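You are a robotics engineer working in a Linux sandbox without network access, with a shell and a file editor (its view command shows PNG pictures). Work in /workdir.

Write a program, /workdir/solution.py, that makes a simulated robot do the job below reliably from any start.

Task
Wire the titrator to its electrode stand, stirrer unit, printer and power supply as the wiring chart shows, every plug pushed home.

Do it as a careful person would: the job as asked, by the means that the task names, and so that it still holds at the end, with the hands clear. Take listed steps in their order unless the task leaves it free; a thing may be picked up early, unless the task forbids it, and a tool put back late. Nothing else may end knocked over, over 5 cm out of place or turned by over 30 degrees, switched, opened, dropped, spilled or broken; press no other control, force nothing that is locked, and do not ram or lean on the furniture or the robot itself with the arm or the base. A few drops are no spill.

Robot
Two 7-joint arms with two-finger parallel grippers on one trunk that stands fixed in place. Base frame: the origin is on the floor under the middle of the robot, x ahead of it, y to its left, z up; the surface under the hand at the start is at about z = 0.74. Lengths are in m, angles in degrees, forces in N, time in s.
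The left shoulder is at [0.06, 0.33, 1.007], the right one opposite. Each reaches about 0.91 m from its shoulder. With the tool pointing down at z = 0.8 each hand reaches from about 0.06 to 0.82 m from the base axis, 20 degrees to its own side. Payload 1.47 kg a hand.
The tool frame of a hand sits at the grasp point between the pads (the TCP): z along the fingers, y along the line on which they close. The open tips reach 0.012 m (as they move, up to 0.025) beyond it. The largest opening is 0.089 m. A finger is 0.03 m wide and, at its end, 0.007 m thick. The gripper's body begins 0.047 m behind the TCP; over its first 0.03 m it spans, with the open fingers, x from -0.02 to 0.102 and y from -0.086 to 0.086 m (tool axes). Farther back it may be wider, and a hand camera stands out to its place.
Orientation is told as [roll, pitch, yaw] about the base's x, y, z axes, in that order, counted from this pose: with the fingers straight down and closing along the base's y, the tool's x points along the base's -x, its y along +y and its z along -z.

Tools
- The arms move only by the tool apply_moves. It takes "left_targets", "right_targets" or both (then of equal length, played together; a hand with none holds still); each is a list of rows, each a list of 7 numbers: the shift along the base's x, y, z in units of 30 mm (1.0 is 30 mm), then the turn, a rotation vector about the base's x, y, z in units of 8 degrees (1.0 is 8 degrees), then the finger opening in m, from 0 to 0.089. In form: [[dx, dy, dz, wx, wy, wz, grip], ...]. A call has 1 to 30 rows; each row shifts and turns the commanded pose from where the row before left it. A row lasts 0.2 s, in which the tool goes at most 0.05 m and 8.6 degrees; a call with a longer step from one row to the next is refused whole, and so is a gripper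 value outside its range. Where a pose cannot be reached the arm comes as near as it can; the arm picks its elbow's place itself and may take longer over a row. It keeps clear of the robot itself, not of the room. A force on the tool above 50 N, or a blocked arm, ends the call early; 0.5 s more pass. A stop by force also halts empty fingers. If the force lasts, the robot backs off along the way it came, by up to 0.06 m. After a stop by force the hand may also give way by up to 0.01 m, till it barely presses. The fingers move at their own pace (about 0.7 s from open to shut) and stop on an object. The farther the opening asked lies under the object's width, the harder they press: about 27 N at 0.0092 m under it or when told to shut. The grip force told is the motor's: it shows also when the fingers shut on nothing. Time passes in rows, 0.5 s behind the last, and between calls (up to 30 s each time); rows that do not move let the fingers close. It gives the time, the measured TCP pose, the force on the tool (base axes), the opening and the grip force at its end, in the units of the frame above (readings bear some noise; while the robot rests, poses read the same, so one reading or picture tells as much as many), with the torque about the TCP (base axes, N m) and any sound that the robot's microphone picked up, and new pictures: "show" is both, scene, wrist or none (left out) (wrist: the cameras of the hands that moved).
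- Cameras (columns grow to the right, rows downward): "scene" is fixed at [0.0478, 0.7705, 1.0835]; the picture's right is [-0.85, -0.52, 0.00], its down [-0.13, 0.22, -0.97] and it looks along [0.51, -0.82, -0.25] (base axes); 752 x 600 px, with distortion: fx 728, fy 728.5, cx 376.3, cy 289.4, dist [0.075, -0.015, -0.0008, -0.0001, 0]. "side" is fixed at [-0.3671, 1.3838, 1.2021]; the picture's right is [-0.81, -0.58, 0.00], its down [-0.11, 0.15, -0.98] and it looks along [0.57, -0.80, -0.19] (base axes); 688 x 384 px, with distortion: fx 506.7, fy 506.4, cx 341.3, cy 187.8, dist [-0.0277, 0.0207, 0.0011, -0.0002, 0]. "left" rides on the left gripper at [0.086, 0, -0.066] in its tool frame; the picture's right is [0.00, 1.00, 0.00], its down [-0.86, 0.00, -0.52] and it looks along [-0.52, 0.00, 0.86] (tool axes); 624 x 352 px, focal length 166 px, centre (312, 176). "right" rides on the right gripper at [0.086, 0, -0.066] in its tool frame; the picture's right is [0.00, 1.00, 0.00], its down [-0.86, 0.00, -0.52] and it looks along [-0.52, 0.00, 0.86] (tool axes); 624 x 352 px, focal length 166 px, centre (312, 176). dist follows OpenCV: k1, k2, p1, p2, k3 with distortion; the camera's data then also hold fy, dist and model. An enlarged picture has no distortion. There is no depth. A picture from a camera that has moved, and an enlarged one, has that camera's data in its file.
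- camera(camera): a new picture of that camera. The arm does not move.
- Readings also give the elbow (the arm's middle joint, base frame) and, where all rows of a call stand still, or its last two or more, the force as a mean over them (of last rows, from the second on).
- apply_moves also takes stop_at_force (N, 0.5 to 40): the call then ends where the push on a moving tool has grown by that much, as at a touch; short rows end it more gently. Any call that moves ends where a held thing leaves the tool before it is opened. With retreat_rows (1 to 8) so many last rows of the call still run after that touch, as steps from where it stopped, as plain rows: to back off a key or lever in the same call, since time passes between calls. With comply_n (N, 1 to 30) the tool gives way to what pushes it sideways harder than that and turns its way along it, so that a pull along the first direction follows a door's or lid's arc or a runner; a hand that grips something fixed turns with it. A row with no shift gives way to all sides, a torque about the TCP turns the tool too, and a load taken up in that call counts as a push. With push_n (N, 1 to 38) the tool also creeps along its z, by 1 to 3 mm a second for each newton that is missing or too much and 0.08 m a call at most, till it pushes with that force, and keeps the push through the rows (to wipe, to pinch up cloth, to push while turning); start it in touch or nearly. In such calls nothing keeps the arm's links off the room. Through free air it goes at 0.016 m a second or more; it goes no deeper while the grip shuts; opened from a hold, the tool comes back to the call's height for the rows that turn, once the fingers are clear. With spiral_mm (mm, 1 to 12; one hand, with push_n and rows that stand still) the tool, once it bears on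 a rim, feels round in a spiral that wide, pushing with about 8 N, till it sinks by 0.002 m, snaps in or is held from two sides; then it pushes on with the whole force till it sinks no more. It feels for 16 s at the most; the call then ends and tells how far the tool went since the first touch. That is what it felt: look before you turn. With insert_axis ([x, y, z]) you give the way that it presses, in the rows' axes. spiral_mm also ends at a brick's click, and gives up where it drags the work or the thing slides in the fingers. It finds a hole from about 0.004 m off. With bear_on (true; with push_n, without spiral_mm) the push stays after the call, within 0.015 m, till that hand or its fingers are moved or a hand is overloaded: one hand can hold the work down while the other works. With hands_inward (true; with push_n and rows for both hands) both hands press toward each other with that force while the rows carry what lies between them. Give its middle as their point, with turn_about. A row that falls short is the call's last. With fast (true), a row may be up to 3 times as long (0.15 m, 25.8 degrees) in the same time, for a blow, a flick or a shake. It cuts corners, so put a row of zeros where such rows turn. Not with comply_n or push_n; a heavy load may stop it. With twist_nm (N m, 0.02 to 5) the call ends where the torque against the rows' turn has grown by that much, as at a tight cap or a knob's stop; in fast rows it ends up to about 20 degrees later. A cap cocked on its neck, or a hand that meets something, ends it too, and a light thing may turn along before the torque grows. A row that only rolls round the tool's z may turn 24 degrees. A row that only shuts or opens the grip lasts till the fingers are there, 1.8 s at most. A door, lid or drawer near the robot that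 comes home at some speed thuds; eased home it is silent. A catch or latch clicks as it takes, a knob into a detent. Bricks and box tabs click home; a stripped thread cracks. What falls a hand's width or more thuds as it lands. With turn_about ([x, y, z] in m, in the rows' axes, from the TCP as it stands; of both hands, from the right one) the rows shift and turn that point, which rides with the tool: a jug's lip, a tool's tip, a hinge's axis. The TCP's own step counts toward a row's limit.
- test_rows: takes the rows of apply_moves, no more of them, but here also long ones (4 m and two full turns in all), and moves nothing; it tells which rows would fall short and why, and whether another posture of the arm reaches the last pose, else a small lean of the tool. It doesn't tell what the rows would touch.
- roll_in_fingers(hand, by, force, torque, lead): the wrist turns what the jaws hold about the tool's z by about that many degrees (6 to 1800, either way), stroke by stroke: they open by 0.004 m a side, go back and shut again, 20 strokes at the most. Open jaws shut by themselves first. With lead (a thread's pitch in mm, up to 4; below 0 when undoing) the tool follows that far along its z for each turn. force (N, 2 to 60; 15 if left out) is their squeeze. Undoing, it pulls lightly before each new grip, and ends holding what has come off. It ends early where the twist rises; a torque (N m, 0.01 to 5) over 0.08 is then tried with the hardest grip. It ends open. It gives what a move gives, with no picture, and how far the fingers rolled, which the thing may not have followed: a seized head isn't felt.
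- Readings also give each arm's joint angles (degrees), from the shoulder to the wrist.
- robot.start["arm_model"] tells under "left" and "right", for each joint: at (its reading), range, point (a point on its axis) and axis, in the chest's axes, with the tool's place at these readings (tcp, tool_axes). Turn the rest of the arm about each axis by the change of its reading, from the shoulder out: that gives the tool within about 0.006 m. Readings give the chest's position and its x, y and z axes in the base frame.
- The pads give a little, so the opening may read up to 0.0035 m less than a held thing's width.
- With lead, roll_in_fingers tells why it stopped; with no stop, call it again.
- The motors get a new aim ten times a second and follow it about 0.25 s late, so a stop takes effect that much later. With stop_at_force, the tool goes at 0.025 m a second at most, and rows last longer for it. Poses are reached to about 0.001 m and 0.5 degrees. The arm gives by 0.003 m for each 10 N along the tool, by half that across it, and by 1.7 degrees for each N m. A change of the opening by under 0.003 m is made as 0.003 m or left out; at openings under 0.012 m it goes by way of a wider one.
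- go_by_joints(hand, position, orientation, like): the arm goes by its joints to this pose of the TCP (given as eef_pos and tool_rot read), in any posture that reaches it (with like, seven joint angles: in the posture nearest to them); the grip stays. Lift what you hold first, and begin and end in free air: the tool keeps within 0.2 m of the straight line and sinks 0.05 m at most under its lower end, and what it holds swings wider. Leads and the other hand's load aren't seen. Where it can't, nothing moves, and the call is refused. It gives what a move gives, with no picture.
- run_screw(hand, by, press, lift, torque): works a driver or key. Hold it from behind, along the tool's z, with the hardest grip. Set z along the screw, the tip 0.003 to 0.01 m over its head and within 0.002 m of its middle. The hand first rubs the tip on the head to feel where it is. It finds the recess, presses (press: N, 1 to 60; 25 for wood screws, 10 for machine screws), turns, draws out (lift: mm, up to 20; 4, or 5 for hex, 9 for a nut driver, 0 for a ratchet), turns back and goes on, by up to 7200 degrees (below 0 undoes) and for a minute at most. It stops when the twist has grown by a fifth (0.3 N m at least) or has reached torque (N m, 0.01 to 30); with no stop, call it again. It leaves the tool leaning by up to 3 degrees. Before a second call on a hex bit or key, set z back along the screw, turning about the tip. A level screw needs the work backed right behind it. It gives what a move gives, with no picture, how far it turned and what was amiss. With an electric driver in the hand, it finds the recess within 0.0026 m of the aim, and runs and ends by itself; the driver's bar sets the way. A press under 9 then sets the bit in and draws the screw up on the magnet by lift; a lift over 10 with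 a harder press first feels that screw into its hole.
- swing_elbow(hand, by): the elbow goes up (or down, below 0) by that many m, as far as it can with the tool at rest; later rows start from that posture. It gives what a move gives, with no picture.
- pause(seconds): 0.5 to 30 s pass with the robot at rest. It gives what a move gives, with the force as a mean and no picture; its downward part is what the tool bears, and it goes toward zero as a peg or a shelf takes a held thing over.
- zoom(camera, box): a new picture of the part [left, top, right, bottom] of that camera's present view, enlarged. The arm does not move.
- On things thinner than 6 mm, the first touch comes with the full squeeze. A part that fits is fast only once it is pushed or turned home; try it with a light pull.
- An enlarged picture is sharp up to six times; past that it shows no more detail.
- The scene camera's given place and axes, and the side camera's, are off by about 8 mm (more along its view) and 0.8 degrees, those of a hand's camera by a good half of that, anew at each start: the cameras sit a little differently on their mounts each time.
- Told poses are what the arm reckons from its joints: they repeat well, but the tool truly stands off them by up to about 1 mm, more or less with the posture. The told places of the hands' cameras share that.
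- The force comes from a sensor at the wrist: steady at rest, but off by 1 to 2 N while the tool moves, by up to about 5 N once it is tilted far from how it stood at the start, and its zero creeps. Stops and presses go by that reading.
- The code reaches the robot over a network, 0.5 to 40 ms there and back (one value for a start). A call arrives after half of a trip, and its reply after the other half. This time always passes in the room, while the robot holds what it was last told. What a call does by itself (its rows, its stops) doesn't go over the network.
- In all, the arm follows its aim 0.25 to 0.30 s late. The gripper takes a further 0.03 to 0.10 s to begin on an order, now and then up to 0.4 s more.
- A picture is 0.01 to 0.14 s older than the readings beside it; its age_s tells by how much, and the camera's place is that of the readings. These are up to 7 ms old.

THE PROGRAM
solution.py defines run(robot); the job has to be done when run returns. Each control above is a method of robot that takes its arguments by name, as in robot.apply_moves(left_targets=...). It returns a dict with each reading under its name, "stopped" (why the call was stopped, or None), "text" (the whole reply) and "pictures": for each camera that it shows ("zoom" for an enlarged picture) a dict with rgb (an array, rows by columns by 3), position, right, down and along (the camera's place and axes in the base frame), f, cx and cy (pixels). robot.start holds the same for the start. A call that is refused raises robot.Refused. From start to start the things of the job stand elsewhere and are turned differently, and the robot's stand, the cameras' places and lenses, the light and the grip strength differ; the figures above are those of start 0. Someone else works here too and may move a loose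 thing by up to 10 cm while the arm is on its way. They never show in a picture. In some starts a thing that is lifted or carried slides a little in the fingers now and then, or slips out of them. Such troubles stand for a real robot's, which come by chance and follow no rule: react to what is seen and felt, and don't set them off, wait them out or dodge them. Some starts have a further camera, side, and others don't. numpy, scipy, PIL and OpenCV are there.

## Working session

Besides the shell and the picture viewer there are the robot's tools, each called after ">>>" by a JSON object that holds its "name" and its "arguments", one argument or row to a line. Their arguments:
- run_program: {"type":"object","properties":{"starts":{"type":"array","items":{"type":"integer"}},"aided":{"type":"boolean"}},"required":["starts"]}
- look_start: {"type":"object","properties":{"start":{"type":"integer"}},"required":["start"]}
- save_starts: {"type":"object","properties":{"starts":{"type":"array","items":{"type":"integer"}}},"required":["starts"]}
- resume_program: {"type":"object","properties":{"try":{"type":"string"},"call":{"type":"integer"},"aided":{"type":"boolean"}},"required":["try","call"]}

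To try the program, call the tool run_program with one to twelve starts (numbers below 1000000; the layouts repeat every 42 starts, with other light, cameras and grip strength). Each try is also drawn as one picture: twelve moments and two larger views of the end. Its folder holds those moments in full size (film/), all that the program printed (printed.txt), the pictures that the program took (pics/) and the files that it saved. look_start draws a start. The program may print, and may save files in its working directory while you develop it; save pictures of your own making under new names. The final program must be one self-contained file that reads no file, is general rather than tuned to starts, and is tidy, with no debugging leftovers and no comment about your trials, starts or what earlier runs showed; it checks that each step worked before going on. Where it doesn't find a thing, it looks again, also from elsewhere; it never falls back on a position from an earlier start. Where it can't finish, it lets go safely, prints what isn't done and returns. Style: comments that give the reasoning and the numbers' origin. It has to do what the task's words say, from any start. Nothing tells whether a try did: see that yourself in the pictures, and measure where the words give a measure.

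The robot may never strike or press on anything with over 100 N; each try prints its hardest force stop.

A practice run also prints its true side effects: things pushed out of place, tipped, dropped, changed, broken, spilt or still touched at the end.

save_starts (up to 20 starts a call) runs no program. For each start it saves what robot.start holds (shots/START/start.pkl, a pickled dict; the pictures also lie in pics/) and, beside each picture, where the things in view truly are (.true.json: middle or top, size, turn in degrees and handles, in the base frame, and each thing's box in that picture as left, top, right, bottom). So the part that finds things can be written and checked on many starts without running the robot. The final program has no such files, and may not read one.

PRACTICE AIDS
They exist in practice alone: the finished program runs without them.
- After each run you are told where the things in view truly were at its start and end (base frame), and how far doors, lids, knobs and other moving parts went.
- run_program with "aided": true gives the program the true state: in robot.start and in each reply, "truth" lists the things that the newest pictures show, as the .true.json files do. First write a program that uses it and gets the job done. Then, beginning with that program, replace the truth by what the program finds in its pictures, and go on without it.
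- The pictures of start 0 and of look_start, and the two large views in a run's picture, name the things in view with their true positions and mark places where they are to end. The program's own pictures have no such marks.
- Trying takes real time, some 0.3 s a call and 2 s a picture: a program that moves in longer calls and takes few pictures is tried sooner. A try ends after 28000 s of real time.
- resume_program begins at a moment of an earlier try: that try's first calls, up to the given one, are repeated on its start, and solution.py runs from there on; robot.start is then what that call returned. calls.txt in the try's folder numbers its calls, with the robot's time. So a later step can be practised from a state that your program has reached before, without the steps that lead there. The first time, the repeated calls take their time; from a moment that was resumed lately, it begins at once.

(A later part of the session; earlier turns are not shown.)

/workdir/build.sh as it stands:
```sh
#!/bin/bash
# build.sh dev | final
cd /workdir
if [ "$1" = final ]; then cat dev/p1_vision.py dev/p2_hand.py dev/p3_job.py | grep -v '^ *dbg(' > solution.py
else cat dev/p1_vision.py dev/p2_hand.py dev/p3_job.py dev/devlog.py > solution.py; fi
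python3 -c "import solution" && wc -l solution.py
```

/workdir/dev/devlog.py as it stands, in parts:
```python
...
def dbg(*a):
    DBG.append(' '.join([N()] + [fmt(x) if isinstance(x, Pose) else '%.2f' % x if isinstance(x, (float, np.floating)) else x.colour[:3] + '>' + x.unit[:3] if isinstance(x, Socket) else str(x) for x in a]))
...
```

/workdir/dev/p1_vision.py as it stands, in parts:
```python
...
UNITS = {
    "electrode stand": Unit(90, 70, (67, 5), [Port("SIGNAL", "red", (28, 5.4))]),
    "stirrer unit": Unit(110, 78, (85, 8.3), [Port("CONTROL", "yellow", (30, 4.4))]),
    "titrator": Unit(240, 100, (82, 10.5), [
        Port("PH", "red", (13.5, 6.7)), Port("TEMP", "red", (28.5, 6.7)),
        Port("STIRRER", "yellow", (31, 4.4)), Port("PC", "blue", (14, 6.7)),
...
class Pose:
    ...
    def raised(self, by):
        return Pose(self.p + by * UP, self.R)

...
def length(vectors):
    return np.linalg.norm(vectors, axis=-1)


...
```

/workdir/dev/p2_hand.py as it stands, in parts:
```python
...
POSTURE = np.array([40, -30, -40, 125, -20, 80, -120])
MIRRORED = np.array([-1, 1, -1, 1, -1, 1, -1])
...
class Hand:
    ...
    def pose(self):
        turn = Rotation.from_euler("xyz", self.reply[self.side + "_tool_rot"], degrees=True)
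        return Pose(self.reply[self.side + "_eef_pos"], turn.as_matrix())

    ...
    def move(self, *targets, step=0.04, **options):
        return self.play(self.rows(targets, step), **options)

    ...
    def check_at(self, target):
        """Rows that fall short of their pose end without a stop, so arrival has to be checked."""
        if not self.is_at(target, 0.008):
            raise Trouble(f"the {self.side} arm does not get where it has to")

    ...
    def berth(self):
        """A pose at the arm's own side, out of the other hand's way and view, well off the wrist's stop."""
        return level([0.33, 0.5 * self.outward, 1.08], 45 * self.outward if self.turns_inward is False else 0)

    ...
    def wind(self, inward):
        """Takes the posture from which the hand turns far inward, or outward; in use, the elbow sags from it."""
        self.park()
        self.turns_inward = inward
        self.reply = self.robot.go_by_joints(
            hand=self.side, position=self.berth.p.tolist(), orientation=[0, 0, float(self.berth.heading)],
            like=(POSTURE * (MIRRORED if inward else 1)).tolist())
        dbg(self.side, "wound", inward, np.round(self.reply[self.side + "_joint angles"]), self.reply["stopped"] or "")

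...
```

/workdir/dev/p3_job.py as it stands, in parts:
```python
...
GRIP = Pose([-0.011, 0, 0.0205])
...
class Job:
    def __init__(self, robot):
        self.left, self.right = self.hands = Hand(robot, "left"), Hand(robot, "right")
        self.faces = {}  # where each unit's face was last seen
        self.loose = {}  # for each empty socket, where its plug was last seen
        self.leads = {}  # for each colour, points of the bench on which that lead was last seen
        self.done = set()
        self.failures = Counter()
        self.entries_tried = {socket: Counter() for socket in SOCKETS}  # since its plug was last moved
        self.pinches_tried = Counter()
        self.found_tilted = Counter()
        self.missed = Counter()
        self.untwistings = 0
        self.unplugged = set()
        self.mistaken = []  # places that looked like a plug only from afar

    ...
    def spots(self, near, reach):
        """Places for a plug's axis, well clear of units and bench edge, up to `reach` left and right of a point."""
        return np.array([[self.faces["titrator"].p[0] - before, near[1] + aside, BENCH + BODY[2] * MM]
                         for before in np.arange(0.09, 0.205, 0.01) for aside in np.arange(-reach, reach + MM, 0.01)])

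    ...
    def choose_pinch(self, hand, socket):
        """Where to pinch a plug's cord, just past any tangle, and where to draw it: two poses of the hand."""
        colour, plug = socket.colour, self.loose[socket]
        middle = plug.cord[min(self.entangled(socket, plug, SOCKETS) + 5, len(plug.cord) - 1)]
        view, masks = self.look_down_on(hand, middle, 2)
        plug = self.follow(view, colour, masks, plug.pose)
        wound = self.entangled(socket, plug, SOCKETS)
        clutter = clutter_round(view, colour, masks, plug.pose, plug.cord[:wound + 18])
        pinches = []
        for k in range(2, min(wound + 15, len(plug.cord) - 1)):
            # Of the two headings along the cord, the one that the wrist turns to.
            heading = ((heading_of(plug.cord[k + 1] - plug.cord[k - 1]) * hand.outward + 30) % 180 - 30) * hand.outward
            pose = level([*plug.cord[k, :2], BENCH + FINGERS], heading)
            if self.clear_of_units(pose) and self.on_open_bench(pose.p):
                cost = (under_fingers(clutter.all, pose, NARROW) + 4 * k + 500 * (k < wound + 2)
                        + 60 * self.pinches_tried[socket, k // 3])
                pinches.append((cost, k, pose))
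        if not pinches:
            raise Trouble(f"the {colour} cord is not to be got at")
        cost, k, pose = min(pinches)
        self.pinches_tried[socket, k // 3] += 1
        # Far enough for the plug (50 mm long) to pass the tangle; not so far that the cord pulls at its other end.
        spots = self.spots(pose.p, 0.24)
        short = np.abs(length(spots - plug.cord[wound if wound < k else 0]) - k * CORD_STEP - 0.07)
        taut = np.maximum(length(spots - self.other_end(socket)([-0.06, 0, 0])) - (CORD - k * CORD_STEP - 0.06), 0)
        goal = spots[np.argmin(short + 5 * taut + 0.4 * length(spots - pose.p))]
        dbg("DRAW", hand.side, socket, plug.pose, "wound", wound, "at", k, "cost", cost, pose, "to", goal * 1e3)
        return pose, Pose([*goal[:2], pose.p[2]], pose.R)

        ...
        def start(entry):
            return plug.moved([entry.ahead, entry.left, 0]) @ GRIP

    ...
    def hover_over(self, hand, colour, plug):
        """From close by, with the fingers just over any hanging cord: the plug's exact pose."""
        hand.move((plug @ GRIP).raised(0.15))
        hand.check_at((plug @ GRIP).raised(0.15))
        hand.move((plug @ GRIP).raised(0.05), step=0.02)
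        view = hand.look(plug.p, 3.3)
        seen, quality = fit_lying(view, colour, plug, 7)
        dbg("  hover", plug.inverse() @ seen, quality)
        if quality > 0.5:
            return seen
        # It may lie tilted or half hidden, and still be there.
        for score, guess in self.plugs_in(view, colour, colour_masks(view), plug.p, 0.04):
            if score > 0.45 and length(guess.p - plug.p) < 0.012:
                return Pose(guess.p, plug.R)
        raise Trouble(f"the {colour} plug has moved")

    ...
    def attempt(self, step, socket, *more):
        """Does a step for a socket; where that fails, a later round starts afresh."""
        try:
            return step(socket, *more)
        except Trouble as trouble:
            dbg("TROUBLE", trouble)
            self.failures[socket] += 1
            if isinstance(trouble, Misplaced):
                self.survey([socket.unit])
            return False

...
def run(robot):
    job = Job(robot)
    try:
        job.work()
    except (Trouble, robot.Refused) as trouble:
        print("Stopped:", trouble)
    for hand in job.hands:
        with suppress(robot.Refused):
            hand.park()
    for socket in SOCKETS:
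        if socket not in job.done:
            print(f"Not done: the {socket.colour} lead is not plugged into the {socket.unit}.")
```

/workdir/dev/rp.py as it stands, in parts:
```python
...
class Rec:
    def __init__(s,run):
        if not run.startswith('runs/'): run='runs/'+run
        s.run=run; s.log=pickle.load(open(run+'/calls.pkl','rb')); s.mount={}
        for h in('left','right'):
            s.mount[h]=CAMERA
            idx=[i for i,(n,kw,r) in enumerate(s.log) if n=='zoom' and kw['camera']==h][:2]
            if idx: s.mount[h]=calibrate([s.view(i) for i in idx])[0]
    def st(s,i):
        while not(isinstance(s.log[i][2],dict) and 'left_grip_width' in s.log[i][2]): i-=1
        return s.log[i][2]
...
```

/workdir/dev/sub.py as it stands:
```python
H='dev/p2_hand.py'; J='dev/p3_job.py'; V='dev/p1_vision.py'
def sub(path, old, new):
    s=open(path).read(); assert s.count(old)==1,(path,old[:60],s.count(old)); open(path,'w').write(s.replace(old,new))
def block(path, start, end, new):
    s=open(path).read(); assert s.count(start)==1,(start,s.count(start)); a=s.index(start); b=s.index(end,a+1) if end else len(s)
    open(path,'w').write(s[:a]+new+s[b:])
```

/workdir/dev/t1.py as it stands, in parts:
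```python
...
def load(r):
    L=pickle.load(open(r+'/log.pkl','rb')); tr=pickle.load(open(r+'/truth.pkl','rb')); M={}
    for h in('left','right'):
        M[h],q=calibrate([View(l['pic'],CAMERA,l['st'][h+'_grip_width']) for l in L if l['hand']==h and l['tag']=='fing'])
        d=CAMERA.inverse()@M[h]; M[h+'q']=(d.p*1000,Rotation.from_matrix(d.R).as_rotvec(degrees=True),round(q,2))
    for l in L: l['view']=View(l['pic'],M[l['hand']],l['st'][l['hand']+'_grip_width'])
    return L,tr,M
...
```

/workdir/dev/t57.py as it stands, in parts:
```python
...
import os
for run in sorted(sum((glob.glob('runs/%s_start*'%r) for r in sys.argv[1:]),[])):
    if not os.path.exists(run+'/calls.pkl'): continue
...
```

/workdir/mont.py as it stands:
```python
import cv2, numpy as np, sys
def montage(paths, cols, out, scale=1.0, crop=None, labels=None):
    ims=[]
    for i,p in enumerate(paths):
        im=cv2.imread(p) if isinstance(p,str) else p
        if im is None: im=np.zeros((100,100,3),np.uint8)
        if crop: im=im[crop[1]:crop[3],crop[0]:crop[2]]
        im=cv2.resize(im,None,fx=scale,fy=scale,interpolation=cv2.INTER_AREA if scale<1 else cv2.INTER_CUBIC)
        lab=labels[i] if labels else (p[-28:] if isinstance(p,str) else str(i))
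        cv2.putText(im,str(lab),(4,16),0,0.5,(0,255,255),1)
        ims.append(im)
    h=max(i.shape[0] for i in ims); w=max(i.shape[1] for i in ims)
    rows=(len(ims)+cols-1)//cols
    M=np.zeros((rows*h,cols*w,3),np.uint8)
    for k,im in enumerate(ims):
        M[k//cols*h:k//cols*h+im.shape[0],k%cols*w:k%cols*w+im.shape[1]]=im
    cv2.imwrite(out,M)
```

```bash
cd /workdir && cat > dev/t58.py <<'E'
import sys; sys.path.insert(0,'dev')
from rp import *
import os
for run in sorted(sum((glob.glob('runs/%s_start*'%r) for r in sys.argv[1:]),[])):
    if not os.path.exists(run+'/calls.pkl'): continue
    log=pickle.load(open(run+'/calls.pkl','rb'))
    R=Rec.__new__(Rec); R.log=log
    first={};last={};mx={}
    for i,(n,kw,r) in enumerate(log):
        if isinstance(r,dict):
            for t in r.get('truth') or []:
                if t['name'] in UNITS: first.setdefault(t['name'],t); last[t['name']]=t
        if n=='go_by_joints' and i:
            j=np.array(R.st(i-1)[kw['hand']+'_joint angles'])
            if not isinstance(r,dict): print('   REFUSED',i,kw['hand'],j)
            elif abs(j-np.array(r[kw['hand']+'_joint angles'])).max()>110 and kw['like'][0]>0 and j[6]<0: print('   big',i,kw['hand'],j.round(),r['time']-R.st(i-1)['time'])
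    print(run[5:],*['%s %.0fmm %.0fdeg;'%(n[:3],1e3*length(np.subtract(first[n]['centre'],last[n]['centre'])),last[n]['yaw']-first[n]['yaw']) for n in first if length(np.subtract(first[n]['centre'],last[n]['centre']))>.004 or abs(last[n]['yaw']-first[n]['yaw'])>3])
E
python3 dev/t58.py 033 032 029 026 2>&1 | cut -c1-150 | head -120
```

```text
   big 214 right [-137.   55.  136.  124.  -35.  100. -128.] 5.300000000000011
   big 314 left [-111.   77.  137.  120.  -50.  120. -109.] 5.399999999999977
026_start103
   big 201 left [-126.   64.  135.  122.  -42.  108. -120.] 5.399999999999977
   big 262 right [-137.   54.  136.  124.  -35.  100. -128.] 6.899999999999977
   big 317 left [-128.   62.  135.  122.  -40.  106. -122.] 4.599999999999909
   big 352 left [-120.   69.  135.  122.  -45.  112. -116.] 5.099999999999909
026_start84
   big 239 left [-135.   56.  136.  124.  -37.  101. -127.] 4.2999999999999545
   big 310 left [-109.   79.  138.  120.  -51.  122. -107.] 4.399999999999977
   big 349 left [ 171.   11. -173.  153.   -3.    8. -176.] 3.7000000000000455
026_start85
   big 275 left [-122.   68.  135.  122.  -44.  111. -116.] 4.5
026_start86
   big 121 left [-83.  97. 151. 116. -59. 146. -89.] 4.699999999999989
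   big 138 left [-83.  96. 151. 116. -59. 146. -89.] 4.399999999999977
   big 233 right [-132.   59.  135.  123.  -38.  103. -125.] 4.400000000000034
   big 343 right [-138.   55.  136.  124.  -35.   99. -128.] 4.600000000000023
026_start89
   big 286 left [-126.   64.  135.  123.  -41.  107. -120.] 5.100000000000023
026_start90
026_start92
   big 326 right [-124.   66.  135.  122.  -43.  109. -118.] 5.0
026_start93
   big 296 right [-107.   81.  139.  120.  -52.  125. -106.] 4.300000000000068
   big 351 left [-131.   60.  135.  123.  -39.  104. -123.] 4.2000000000000455
026_start94
026_start97
   big 241 right [-85.  96. 150. 116. -59. 145. -90.] 5.5
   big 254 right [-87.  95. 149. 117. -58. 143. -91.] 4.399999999999977
026_start98
   big 242 right [-133.   58.  135.  123.  -38.  102. -125.] 5.199999999999989
   big 360 right [-127.   63.  135.  122.  -41.  107. -121.] 4.399999999999977
026_start99
   big 145 right [-141.   52.  137.  124.  -33.   98. -130.] 4.7000000000000455
029_start101
029_start102
029_start105
   big 350 left [-116.   73.  136.  121.  -47.  116. -112.] 4.5
029_start107
   big 279 right [-128.   63.  135.  123.  -41.  106. -121.] 4.600000000000023
   big 315 left [-149.   48.  140.  126.  -28.   94. -136.] 5.5
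029_start121
029_start122
029_start123
   big 422 left [-130.   60.  135.  123.  -39.  104. -123.] 4.2999999999999545
029_start124
   big 228 left [-134.   57.  136.  124.  -37.  102. -126.] 4.400000000000034
   big 265 left [-127.   63.  135.  123.  -41.  106. -120.] 5.2999999999999545
   big 365 left [-91.  92. 146. 117. -57. 139. -95.] 4.399999999999977
029_start125 sti 14mm 1deg;
029_start88
   big 342 right [-133.   58.  135.  123.  -38.  102. -125.] 4.5
   big 407 left [-122.   68.  136.  122.  -45.  111. -116.] 4.2999999999999545
029_start91
   big 336 left [-114.   75.  137.  121.  -49.  118. -110.] 5.2000000000000455
029_start92
   big 219 right [-126.   64.  135.  122.  -42.  108. -120.] 4.199999999999989
   big 319 left [-110.   77.  138.  120.  -50.  121. -108.] 5.5
032_start103
   big 122 left [-83.  97. 152. 116. -59. 147. -89.] 4.699999999999989
   big 139 left [-84.  96. 151. 116. -59. 146. -90.] 4.399999999999977
   big 234 right [-133.   58.  135.  123.  -38.  102. -125.] 5.400000000000034
   big 387 right [-138.   55.  136.  124.  -35.   99. -128.] 4.699999999999932
032_start215
   big 340 left [-107.   80.  139.  120.  -52.  124. -106.] 4.300000000000068
032_start218
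   big 144 right [-118.   71.  136.  121.  -46.  114. -114.] 5.0
   big 182 right [-129.   61.  135.  122.  -40.  105. -122.] 5.199999999999989
   big 199 right [-90.  93. 147. 117. -58. 140. -94.] 5.199999999999989
   big 216 right [-93.  91. 145. 117. -57. 137. -96.] 5.199999999999989
   big 466 right [-121.   68.  135.  122.  -45.  112. -116.] 4.399999999999977
032_start221
   big 120 left [-82.  96. 152. 116. -59. 147. -88.] 5.399999999999977
   big 137 left [-84.  96. 151. 116. -59. 146. -89.] 4.5
   big 230 right [-136.   55.  136.  124.  -36.  101. -127.] 4.300000000000011
   big 380 right [-139.   54.  136.  124.  -34.   99. -129.] 4.5
033_start215
   big 142 right [-120.   70.  136.  122.  -45.  112. -115.] 4.5
   big 180 right [-129.   61.  134.  122.  -39.  105. -122.] 5.100000000000023
   big 329 right [-92.  92. 146. 118. -57. 138. -95.] 5.2000000000000455
   big 365 left [-124.   67.  136.  123.  -43.  109. -118.] 5.100000000000023
033_start221
   big 180 right [-135.   56.  135.  123.  -36.  102. -127.] 4.5
   REFUSED 334 left [-133.5   58.3  135.3  123.5  -37.5  102.  -125.1]
033_start222
033_start223
   big 104 left [-137.   55.  136.  124.  -35.  100. -127.] 5.599999999999994
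   big 264 right [-131.   61.  135.  123.  -39.  104. -123.] 6.0
033_start224
   big 240 right [-132.   59.  135.  123.  -38.  103. -124.] 4.699999999999989
   big 374 left [-122.   68.  136.  122.  -44.  111. -116.] 5.300000000000068
   big 384 right [-130.   61.  135.  123.  -40.  105. -123.] 4.2000000000000455
033_start225
   big 329 right [-132.   59.  135.  123.  -38.  103. -124.] 4.399999999999977
033_start226
   big 142 right [-140.   52.  137.  124.  -33.   98. -131.] 4.300000000000011
033_start227
   big 175 right [-124.   65.  135.  122.  -42.  109. -119.] 4.199999999999989
033_start228
   big 219 right [-125.   65.  135.  122.  -42.  108. -119.] 5.0
   big 317 left [-113.   75.  137.  121.  -49.  118. -110.] 4.2999999999999545
033_start229
033_start230
   big 260 left [-125.   65.  135.  122.  -42.  108. -119.] 4.399999999999977
033_start231
```

```bash
cd /workdir && tail -4 runs/033_start222/calls.txt && cat > solution.py <<'E'
import numpy as np
def run(robot):
    print(robot.start["left_joint angles"], robot.start["left_eef_pos"], robot.start["right_eef_pos"])
    like=[40,-30,-40,125,-20,80,-120]
    def go(p,tag):
        try:
            r=robot.go_by_joints(hand="left",position=p,orientation=[0,0,45.0],like=like)
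            print(tag,"ok",r["left_joint angles"],r["time"]); return True
        except robot.Refused as e:
            print(tag,"refused",e); return False
    for k in range(2):
        if go([0.33,0.5,1.08],"same%d"%k): return
    if go([0.33,0.5,1.11],"higher"): return
    if go([0.36,0.5,1.08],"ahead"): return
    if go([0.36,0.45,1.12],"both"): return
E
```

```text
330 650.0 s apply_moves
331 650.0 s zoom
332 653.0 s apply_moves
333 655.6 s apply_moves
```

>>> {"name": "resume_program", "arguments": {
  "try": "033_start222",
  "call": 333
}}

```text
start 222: the program ran to its end; ended at 661 s after 2 calls; force stops 0; side effects: none; picture: runs/034_start222/film.png
truly, at the start (base frame, m): red lead middle [0.453, 0.07, 0.743]; red plug middle [0.554, 0.119, 0.746], turned -80.0 degrees; red plug middle [0.564, 0.064, 0.746], turned -81.0 degrees; yellow lead middle [0.462, 0.357, 0.742]; yellow plug middle [0.572, 0.335, 0.746], turned -116.0 degrees; yellow plug middle [0.547, 0.285, 0.746], turned -116.0 degrees; blue lead middle [0.444, -0.374, 0.742]; blue plug middle [0.54, -0.32, 0.746], turned -75.0 degrees; blue plug middle [0.554, -0.374, 0.746], turned -75.0 degrees; black lead middle [0.444, -0.008, 0.743]; black plug middle [0.558, -0.001, 0.747], turned -100.0 degrees; black plug middle [0.54, -0.057, 0.746], turned -101.0 degrees; stirrer unit middle [0.728, 0.194, 0.779], turned -87.0 degrees; electrode stand middle [0.707, 0.324, 0.85], turned -89.0 degrees; titrator middle [0.726, -0.01, 0.821], turned -94.0 degrees
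truly, at the end (base frame, m): red lead middle [0.5, 0.117, 0.75]; red plug middle [0.568, 0.196, 0.746], turned -66.0 degrees; red plug middle [0.649, 0.09, 0.785], turned -94.0 degrees; yellow lead middle [0.52, 0.126, 0.752]; yellow plug middle [0.577, 0.317, 0.746], turned -17.0 degrees; yellow plug middle [0.644, 0.014, 0.785], turned -94.0 degrees; blue lead middle [0.537, -0.137, 0.757]; blue plug middle [0.637, -0.061, 0.785], turned -94.0 degrees; blue plug middle [0.651, -0.212, 0.785], turned -92.0 degrees; black lead middle [0.533, -0.193, 0.758]; black plug middle [0.634, -0.099, 0.785], turned -93.0 degrees; black plug middle [0.643, -0.321, 0.785], turned -116.0 degrees
[-133.5, 58.3, 135.3, 123.5, -37.5, 102.0, -125.1] [0.3299, 0.5008, 1.0797] [0.3287, -0.5011, 1.0805]
same0 refused it found no way there; nothing moved
same1 ok [30.1, -46.0, -40.0, 124.8, -27.6, 93.4, -136.8] 660.8
```

```bash
cd /workdir && PYTHONPATH=dev python3 - <<'E'
from sub import *
sub(H,'''        self.reply = self.robot.go_by_joints(
            hand=self.side, position=self.berth.p.tolist(), orientation=[0, 0, float(self.berth.heading)],
            like=(POSTURE * (MIRRORED if inward else 1)).tolist())
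''','''        for _ in range(6):  # the arm's search for a way is a random one, and now and then finds none
            with suppress(self.robot.Refused):
                self.reply = self.robot.go_by_joints(
                    hand=self.side, position=self.berth.p.tolist(), orientation=[0, 0, float(self.berth.heading)],
                    like=(POSTURE * (MIRRORED if inward else 1)).tolist())
                break
''')
sub(J,'''        hand.move((plug @ GRIP).raised(0.15))
        hand.check_at((plug @ GRIP).raised(0.15))
        hand.move((plug @ GRIP).raised(0.05), step=0.02)
''','''        for height, step in ((0.15, 0.04), (0.05, 0.02)):
            hand.move((plug @ GRIP).raised(height), step=step)
            hand.check_at((plug @ GRIP).raised(height))
''')
sub(J,'''        except Trouble as trouble:
            dbg("TROUBLE", trouble)
''','''        except self.mishaps as trouble:
            dbg("TROUBLE", trouble)
''')
sub(J,'''        self.faces = {}  # where each''','''        self.mishaps = (Trouble, robot.Refused)
        self.faces = {}  # where each''')
sub(J,'''    except (Trouble, robot.Refused) as trouble:''','''    except job.mishaps as trouble:''')
E
grep -v "plugs [rb]\|push \[" runs/033_start230/dbg.txt | awk -F'[][]' '$2>=310 && $2<=540' | cut -c1-230; rm -f v/m1.png; python3 dev/rp.py 033_start230 "range(318,425)" 0.66
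```

```text
[312] plugs yellow 0.73 [601.9 252.2 746.5|0.0 0.0 70.0] 46
[312] plan 0.00 bla>tit yel>sti
[312] CONNECT yel>sti [601.9 252.2 746.5|0.0 0.0 70.0] failures 0 wound 0 goal None
[315] left wound False [30. -46. -40. 125. -28. 93. -136.] 
[318] above 0.81 [1.0 -1.2 0.0|0.0 0.0 -1.9] 0.88
[318] entry None None direct 161 solid 0
[322] left wound False [30. -46. -40. 125. -28. 94. -136.] 
[324] DRAW left yel>sti [601.9 252.2 746.5|0.0 0.0 70.0] wound 0 at 3 cost 12 [577.0 203.8 765.0|0.0 0.0 42.0] to [564.42 133.82 746.5]
[328] down [0.0 -0.2 0.2|-0.1 0.0 -0.4] True
[329] pinched 3.60
[330] drawn [563.8 133.9 768.8|-0.1 -0.0 42.1] 3.20 
[334] TROUBLE there is no room beside the yellow plug
[338] plugs yellow 0.84 [597.6 175.1 746.5|0.0 0.0 60.0] 46
[338] plan 0.00 bla>tit yel>sti
[338] CONNECT yel>sti [597.6 175.1 746.5|0.0 0.0 60.0] failures 1 wound 0 goal None
[341] left wound False [30. -46. -40. 125. -28. 93. -137.] 
[344] above 0.89 [0.5 -0.4 0.0|0.0 0.0 2.8] 1.00
[344] entry None None direct 0 solid 0
[348] left wound False [29. -46. -40. 125. -27. 93. -137.] 
[350] DRAW left yel>sti [597.6 175.1 746.5|0.0 0.0 60.0] wound 0 at 2 cost 8 [575.2 136.3 765.0|0.0 0.0 48.0] to [564.42 66.3 746.5]
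[354] down [-0.1 -0.6 0.2|-0.3 0.1 0.0] True
[355] pinched 3.20
[356] drawn [564.7 66.3 769.0|-0.2 0.0 48.0] 3.20 
[360] TROUBLE there is no room beside the yellow plug
[364] plugs yellow 0.79 [593.7 99.8 746.5|0.0 0.0 60.0] 46 0.63 [593.2 97.0 746.5|0.0 0.0 60.0] 46
[364] plan 0.00 bla>tit yel>sti
[364] CONNECT yel>sti [593.7 99.8 746.5|0.0 0.0 60.0] failures 2 wound 0 goal None
[367] left wound False [30. -46. -40. 125. -28. 93. -137.] 
[370] above 0.85 [0.7 -1.9 0.0|0.0 0.0 -5.1] 1.00
[370] entry None None direct 0 solid 0
[374] left wound False [30. -47. -40. 125. -28. 94. -136.] 
[376] DRAW left yel>sti [593.7 99.8 746.5|0.0 0.0 60.0] wound 0 at 11 cost 44 [481.1 56.8 765.0|0.0 0.0 30.0] to [454.42 -43.17 746.5]
[380] down [0.2 0.1 0.1|-0.0 -0.1 -0.1] True
[381] pinched 3.60
[382] drawn [454.0 -43.2 768.8|0.1 0.1 30.0] 3.60 
[386] TROUBLE there is no room beside the yellow plug
[390] plugs yellow 0.74 [533.0 51.5 746.5|0.0 0.0 80.0] 46 0.59 [529.7 50.3 746.5|0.0 0.0 90.0] 46
[390] plan 0.00 yel>sti
[390] CONNECT yel>sti [533.0 51.5 746.5|0.0 0.0 80.0] failures 3 wound 0 goal None
[393] left wound False [30. -47. -40. 125. -28. 94. -136.] 
[396] above 0.79 [1.4 1.2 0.0|0.0 0.0 5.8] 1.00
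[396] entry None None direct 321 solid 38
[400] left wound False [30. -46. -40. 125. -28. 94. -136.] 
[402] DRAW left yel>sti [533.0 51.5 746.5|0.0 0.0 80.0] wound 0 at 6 cost 24 [493.1 -13.4 765.0|0.0 0.0 14.0] to [464.42 -83.4 746.5]
[406] down [-0.6 -1.6 0.3|-0.3 -0.4 -0.0] True
[407] pinched 3.60
[408] drawn [464.4 -83.3 769.1|0.2 0.1 13.9] 3.60 
[412] TROUBLE there is no room beside the yellow plug
[416] plugs yellow 0.82 [514.4 -22.9 746.5|0.0 0.0 80.0] 46 0.77 [514.1 -23.9 746.5|0.0 0.0 80.0] 46
[416] plan 0.00 yel>sti
[416] CONNECT yel>sti [514.4 -22.9 746.5|0.0 0.0 80.0] failures 4 wound 0 goal None
[419] left wound False [29. -46. -40. 125. -27. 93. -137.] 
[422] above 0.85 [0.4 -0.4 0.0|0.0 0.0 -4.1] 1.00
[422] entry [0. 0. 30.] 10 direct 10 solid 0
[425] hover [1.7 4.1 0.0|0.0 0.0 -0.2] 1.00
[427] down [0.5 -0.3 -0.9|0.2 0.0 0.0] False
[428] light 16.00 1.50
[429] width 16.00 [10.8 0.0 -19.9|0.0 0.0 0.0]
[433] hold 16.00 [9.7 -0.1 -19.9|0.0 0.1 -0.2] 0.92
[435] face stirrer unit 0.89 fit [1.1 2.3 1.3|-0.0 -0.0 0.4] 1.00
[438] hold 16.00 [9.7 -0.0 -19.9|0.0 0.5 0.1] 1.00
[438] lineup face [-1.0 1.7 -2.2|0.0 0.0 0.0] 1.00
[440] touch [1.31 0.65 -0.56] [0.67 -0.54 0.2]
[447] eased [13.16 -0.04 -0.36] [-1.44 1.09 1.]
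[447] pushed True 8.12 slid -0.34
[454] plugs yellow
[457] face titrator 0.71 fit [0.2 1.3 2.7|-0.0 -0.1 0.1] 1.00
[457] inspect yel>tit -0.68 1.00
[459] face titrator 0.74 fit [-0.2 2.2 0.2|-0.0 0.0 -0.1] 1.00
[459] inspect red>tit -0.72 1.00
[461] face stirrer unit 0.60 fit [0.8 0.4 2.5|-0.0 -0.0 0.4] 1.00
[461] inspect yel>sti -0.37 1.00
[463] face electrode stand 0.69 fit [1.2 0.4 2.0|0.0 0.1 0.1] 1.00
[463] inspect red>ele -0.44 1.00
[465] right wound False [30. -46. -40. 125. -28. 93. -137.] 
[467] face power supply 0.69 fit [1.4 -0.0 2.1|-0.0 0.0 -0.1] 1.00
[467] inspect bla>pow -0.33 0.70
[469] face printer 0.73 fit [1.5 0.2 2.7|0.0 0.2 -0.2] 1.00
[469] inspect blu>pri 0.10 0.93
[471] face titrator 0.72 fit [0.1 -5.0 0.4|0.1 -0.1 0.3] 1.00
[471] inspect bla>tit 4.28 0.00
[473] face titrator 0.72 fit [0.2 -2.2 -0.3|0.0 0.1 0.0] 1.00
[473] inspect bla>tit -0.00 0.00
[475] face titrator 0.75 fit [-0.3 2.7 0.3|-0.1 -0.0 0.0] 1.00
[475] inspect bla>tit 4.41 0.00
[477] face titrator 0.77 fit [-0.2 0.5 0.2|0.0 0.0 0.0] 1.00
[477] inspect blu>tit -1.16 1.00
[481] plugs yellow
[481] plan 0.00 bla>tit
[481] CONNECT bla>tit [544.0 15.5 746.5|0.0 0.0 90.0] failures 1 wound 7 goal None
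[484] right wound False [30. -46. -40. 125. -28. 93. -137.] 
[486] DRAW right bla>tit [544.0 15.5 746.5|0.0 0.0 90.0] wound 7 at 21 cost 106 [507.6 -203.1 765.0|0.0 0.0 -84.0] to [464.27 -343.08 746.5]
[490] down [-0.3 -0.3 -0.4|-0.0 0.3 0.0] True
[491] pinched 3.20
[492] drawn [479.9 -293.6 776.3|0.2 0.2 -84.0] 3.20 stopped in row 12 (right hand): the force on the tool change
[496] TROUBLE the black plug lies badly
[500] plugs yellow
[500] plan 0.00 bla>tit
[500] CONNECT bla>tit [551.4 -97.8 746.5|0.0 0.0 90.0] failures 2 wound 0 goal None
[503] left wound False [30. -46. -40. 125. -28. 93. -137.] 
[505] right wound False [30. -46. -40. 125. -28. 93. -137.] 
[507] DRAW right bla>tit [551.4 -97.8 746.5|0.0 0.0 90.0] wound 0 at 2 cost 8 [550.7 -142.2 765.0|-0.0 -0.0 -116.0] to [544.27 -212.19 746.5]
[511] down [0.2 -1.1 -0.5|0.0 0.3 -0.2] True
[512] pinched 3.60
[513] drawn [544.5 -211.8 768.8|0.2 0.3 -116.2] 3.60 
[517] TROUBLE the black plug is out of reach
[521] plugs yellow
[521] plan 0.00 bla>tit
[521] CONNECT bla>tit [562.8 -171.6 746.5|0.0 0.0 70.0] failures 3 wound 0 goal None
[524] right wound False [31. -47. -40. 125. -28. 94. -136.] 
[526] left wound False [31. -47. -40. 125. -28. 94. -136.] 
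[528] right wound True [-59. -33. 19. 127. 10. 85. 137.] 
[531] above 0.71 [1.7 -0.6 0.0|0.0 0.0 4.5] 0.77
[531] entry [0. 0. 30.] 0 direct 0 solid 0
[534] hover [2.2 5.0 0.0|0.0 0.0 0.1] 0.94
[536] down [0.5 0.4 0.5|0.0 -0.1 0.0] False
[537] light 16.00 1.00
[538] width 16.00 [10.6 -0.0 -21.0|0.0 0.0 0.0]
```

View /workdir/v/m1.png

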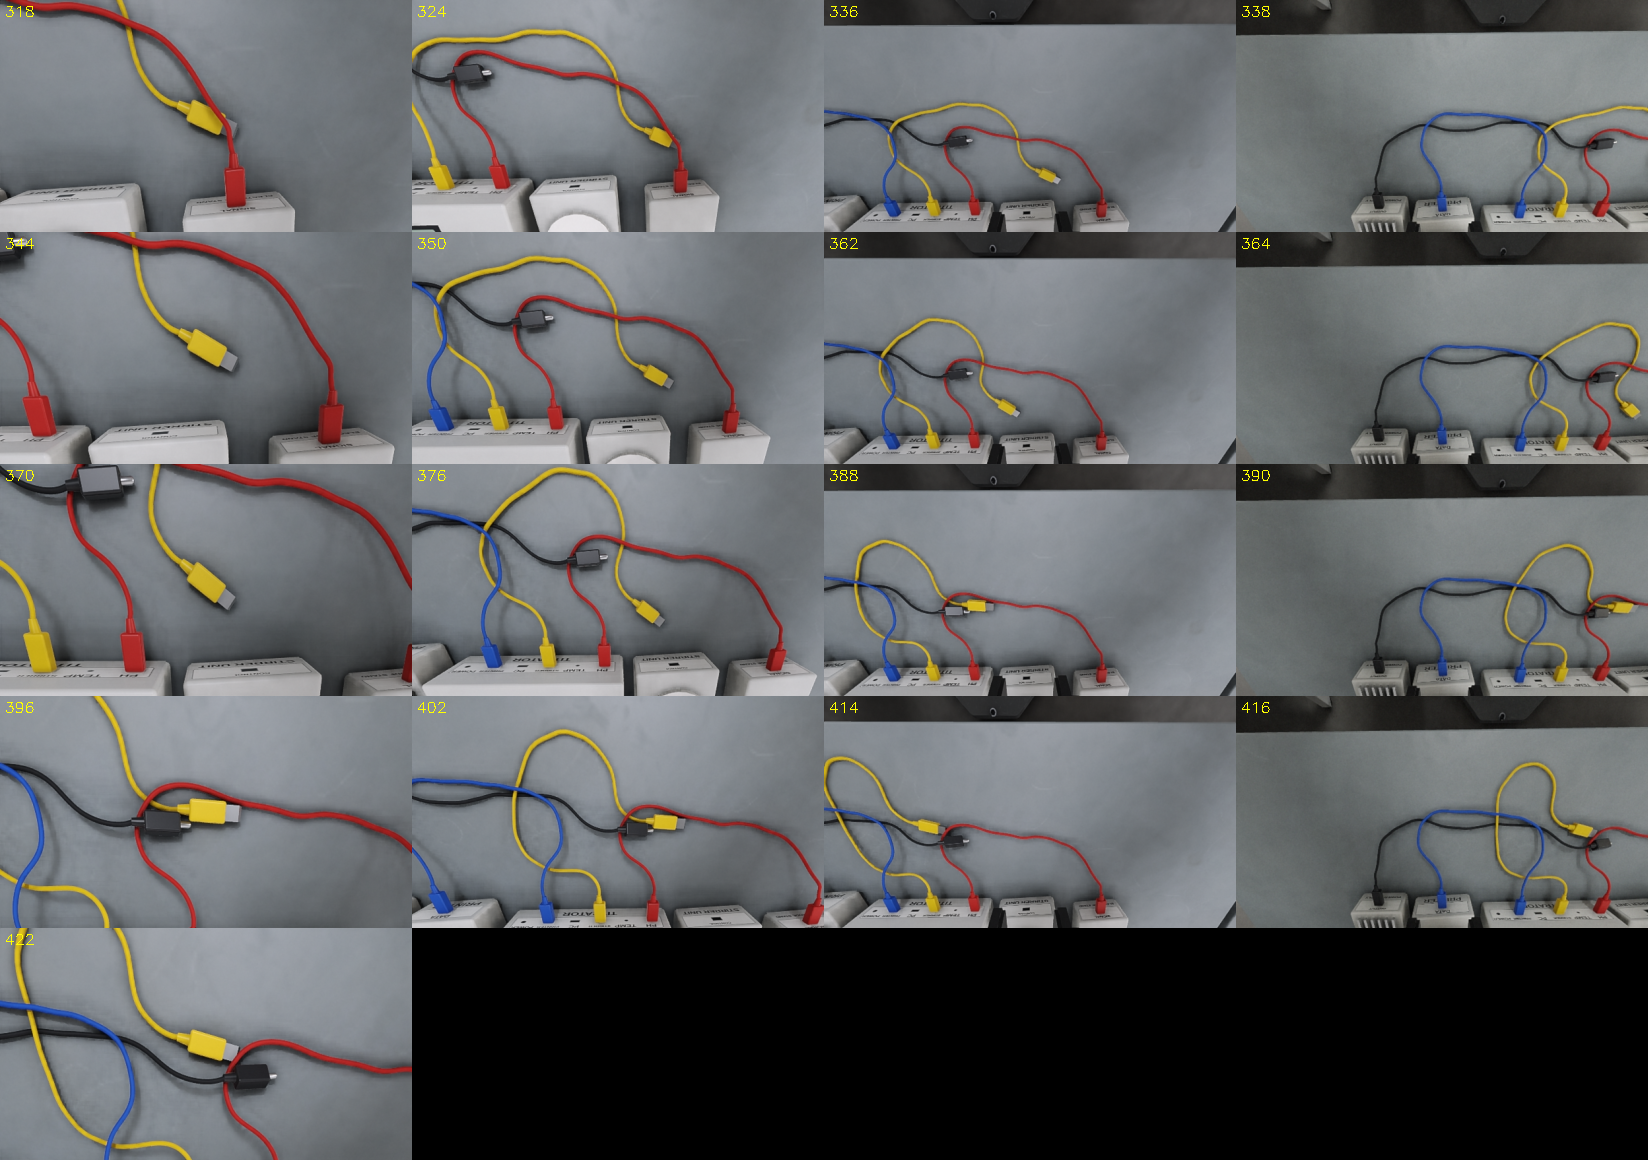

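```bash
cd /workdir && PYTHONPATH=dev python3 - <<'E'
from sub import *
sub(J,'''        goal = spots[np.argmin(short + 5 * taut + 0.4 * length(spots - pose.p))]
''','''        # The plug trails some 0.04 m behind, and the gripper's body needs up to 0.1 m round it.
        cramped = np.maximum(spots[:, 0] - (self.faces["titrator"].p[0] - 0.14), 0)
        goal = spots[np.argmin(short + 5 * taut + 0.4 * cramped + 0.4 * length(spots - pose.p))]
''')
E
./build.sh dev
```

```text
1799 solution.py
```

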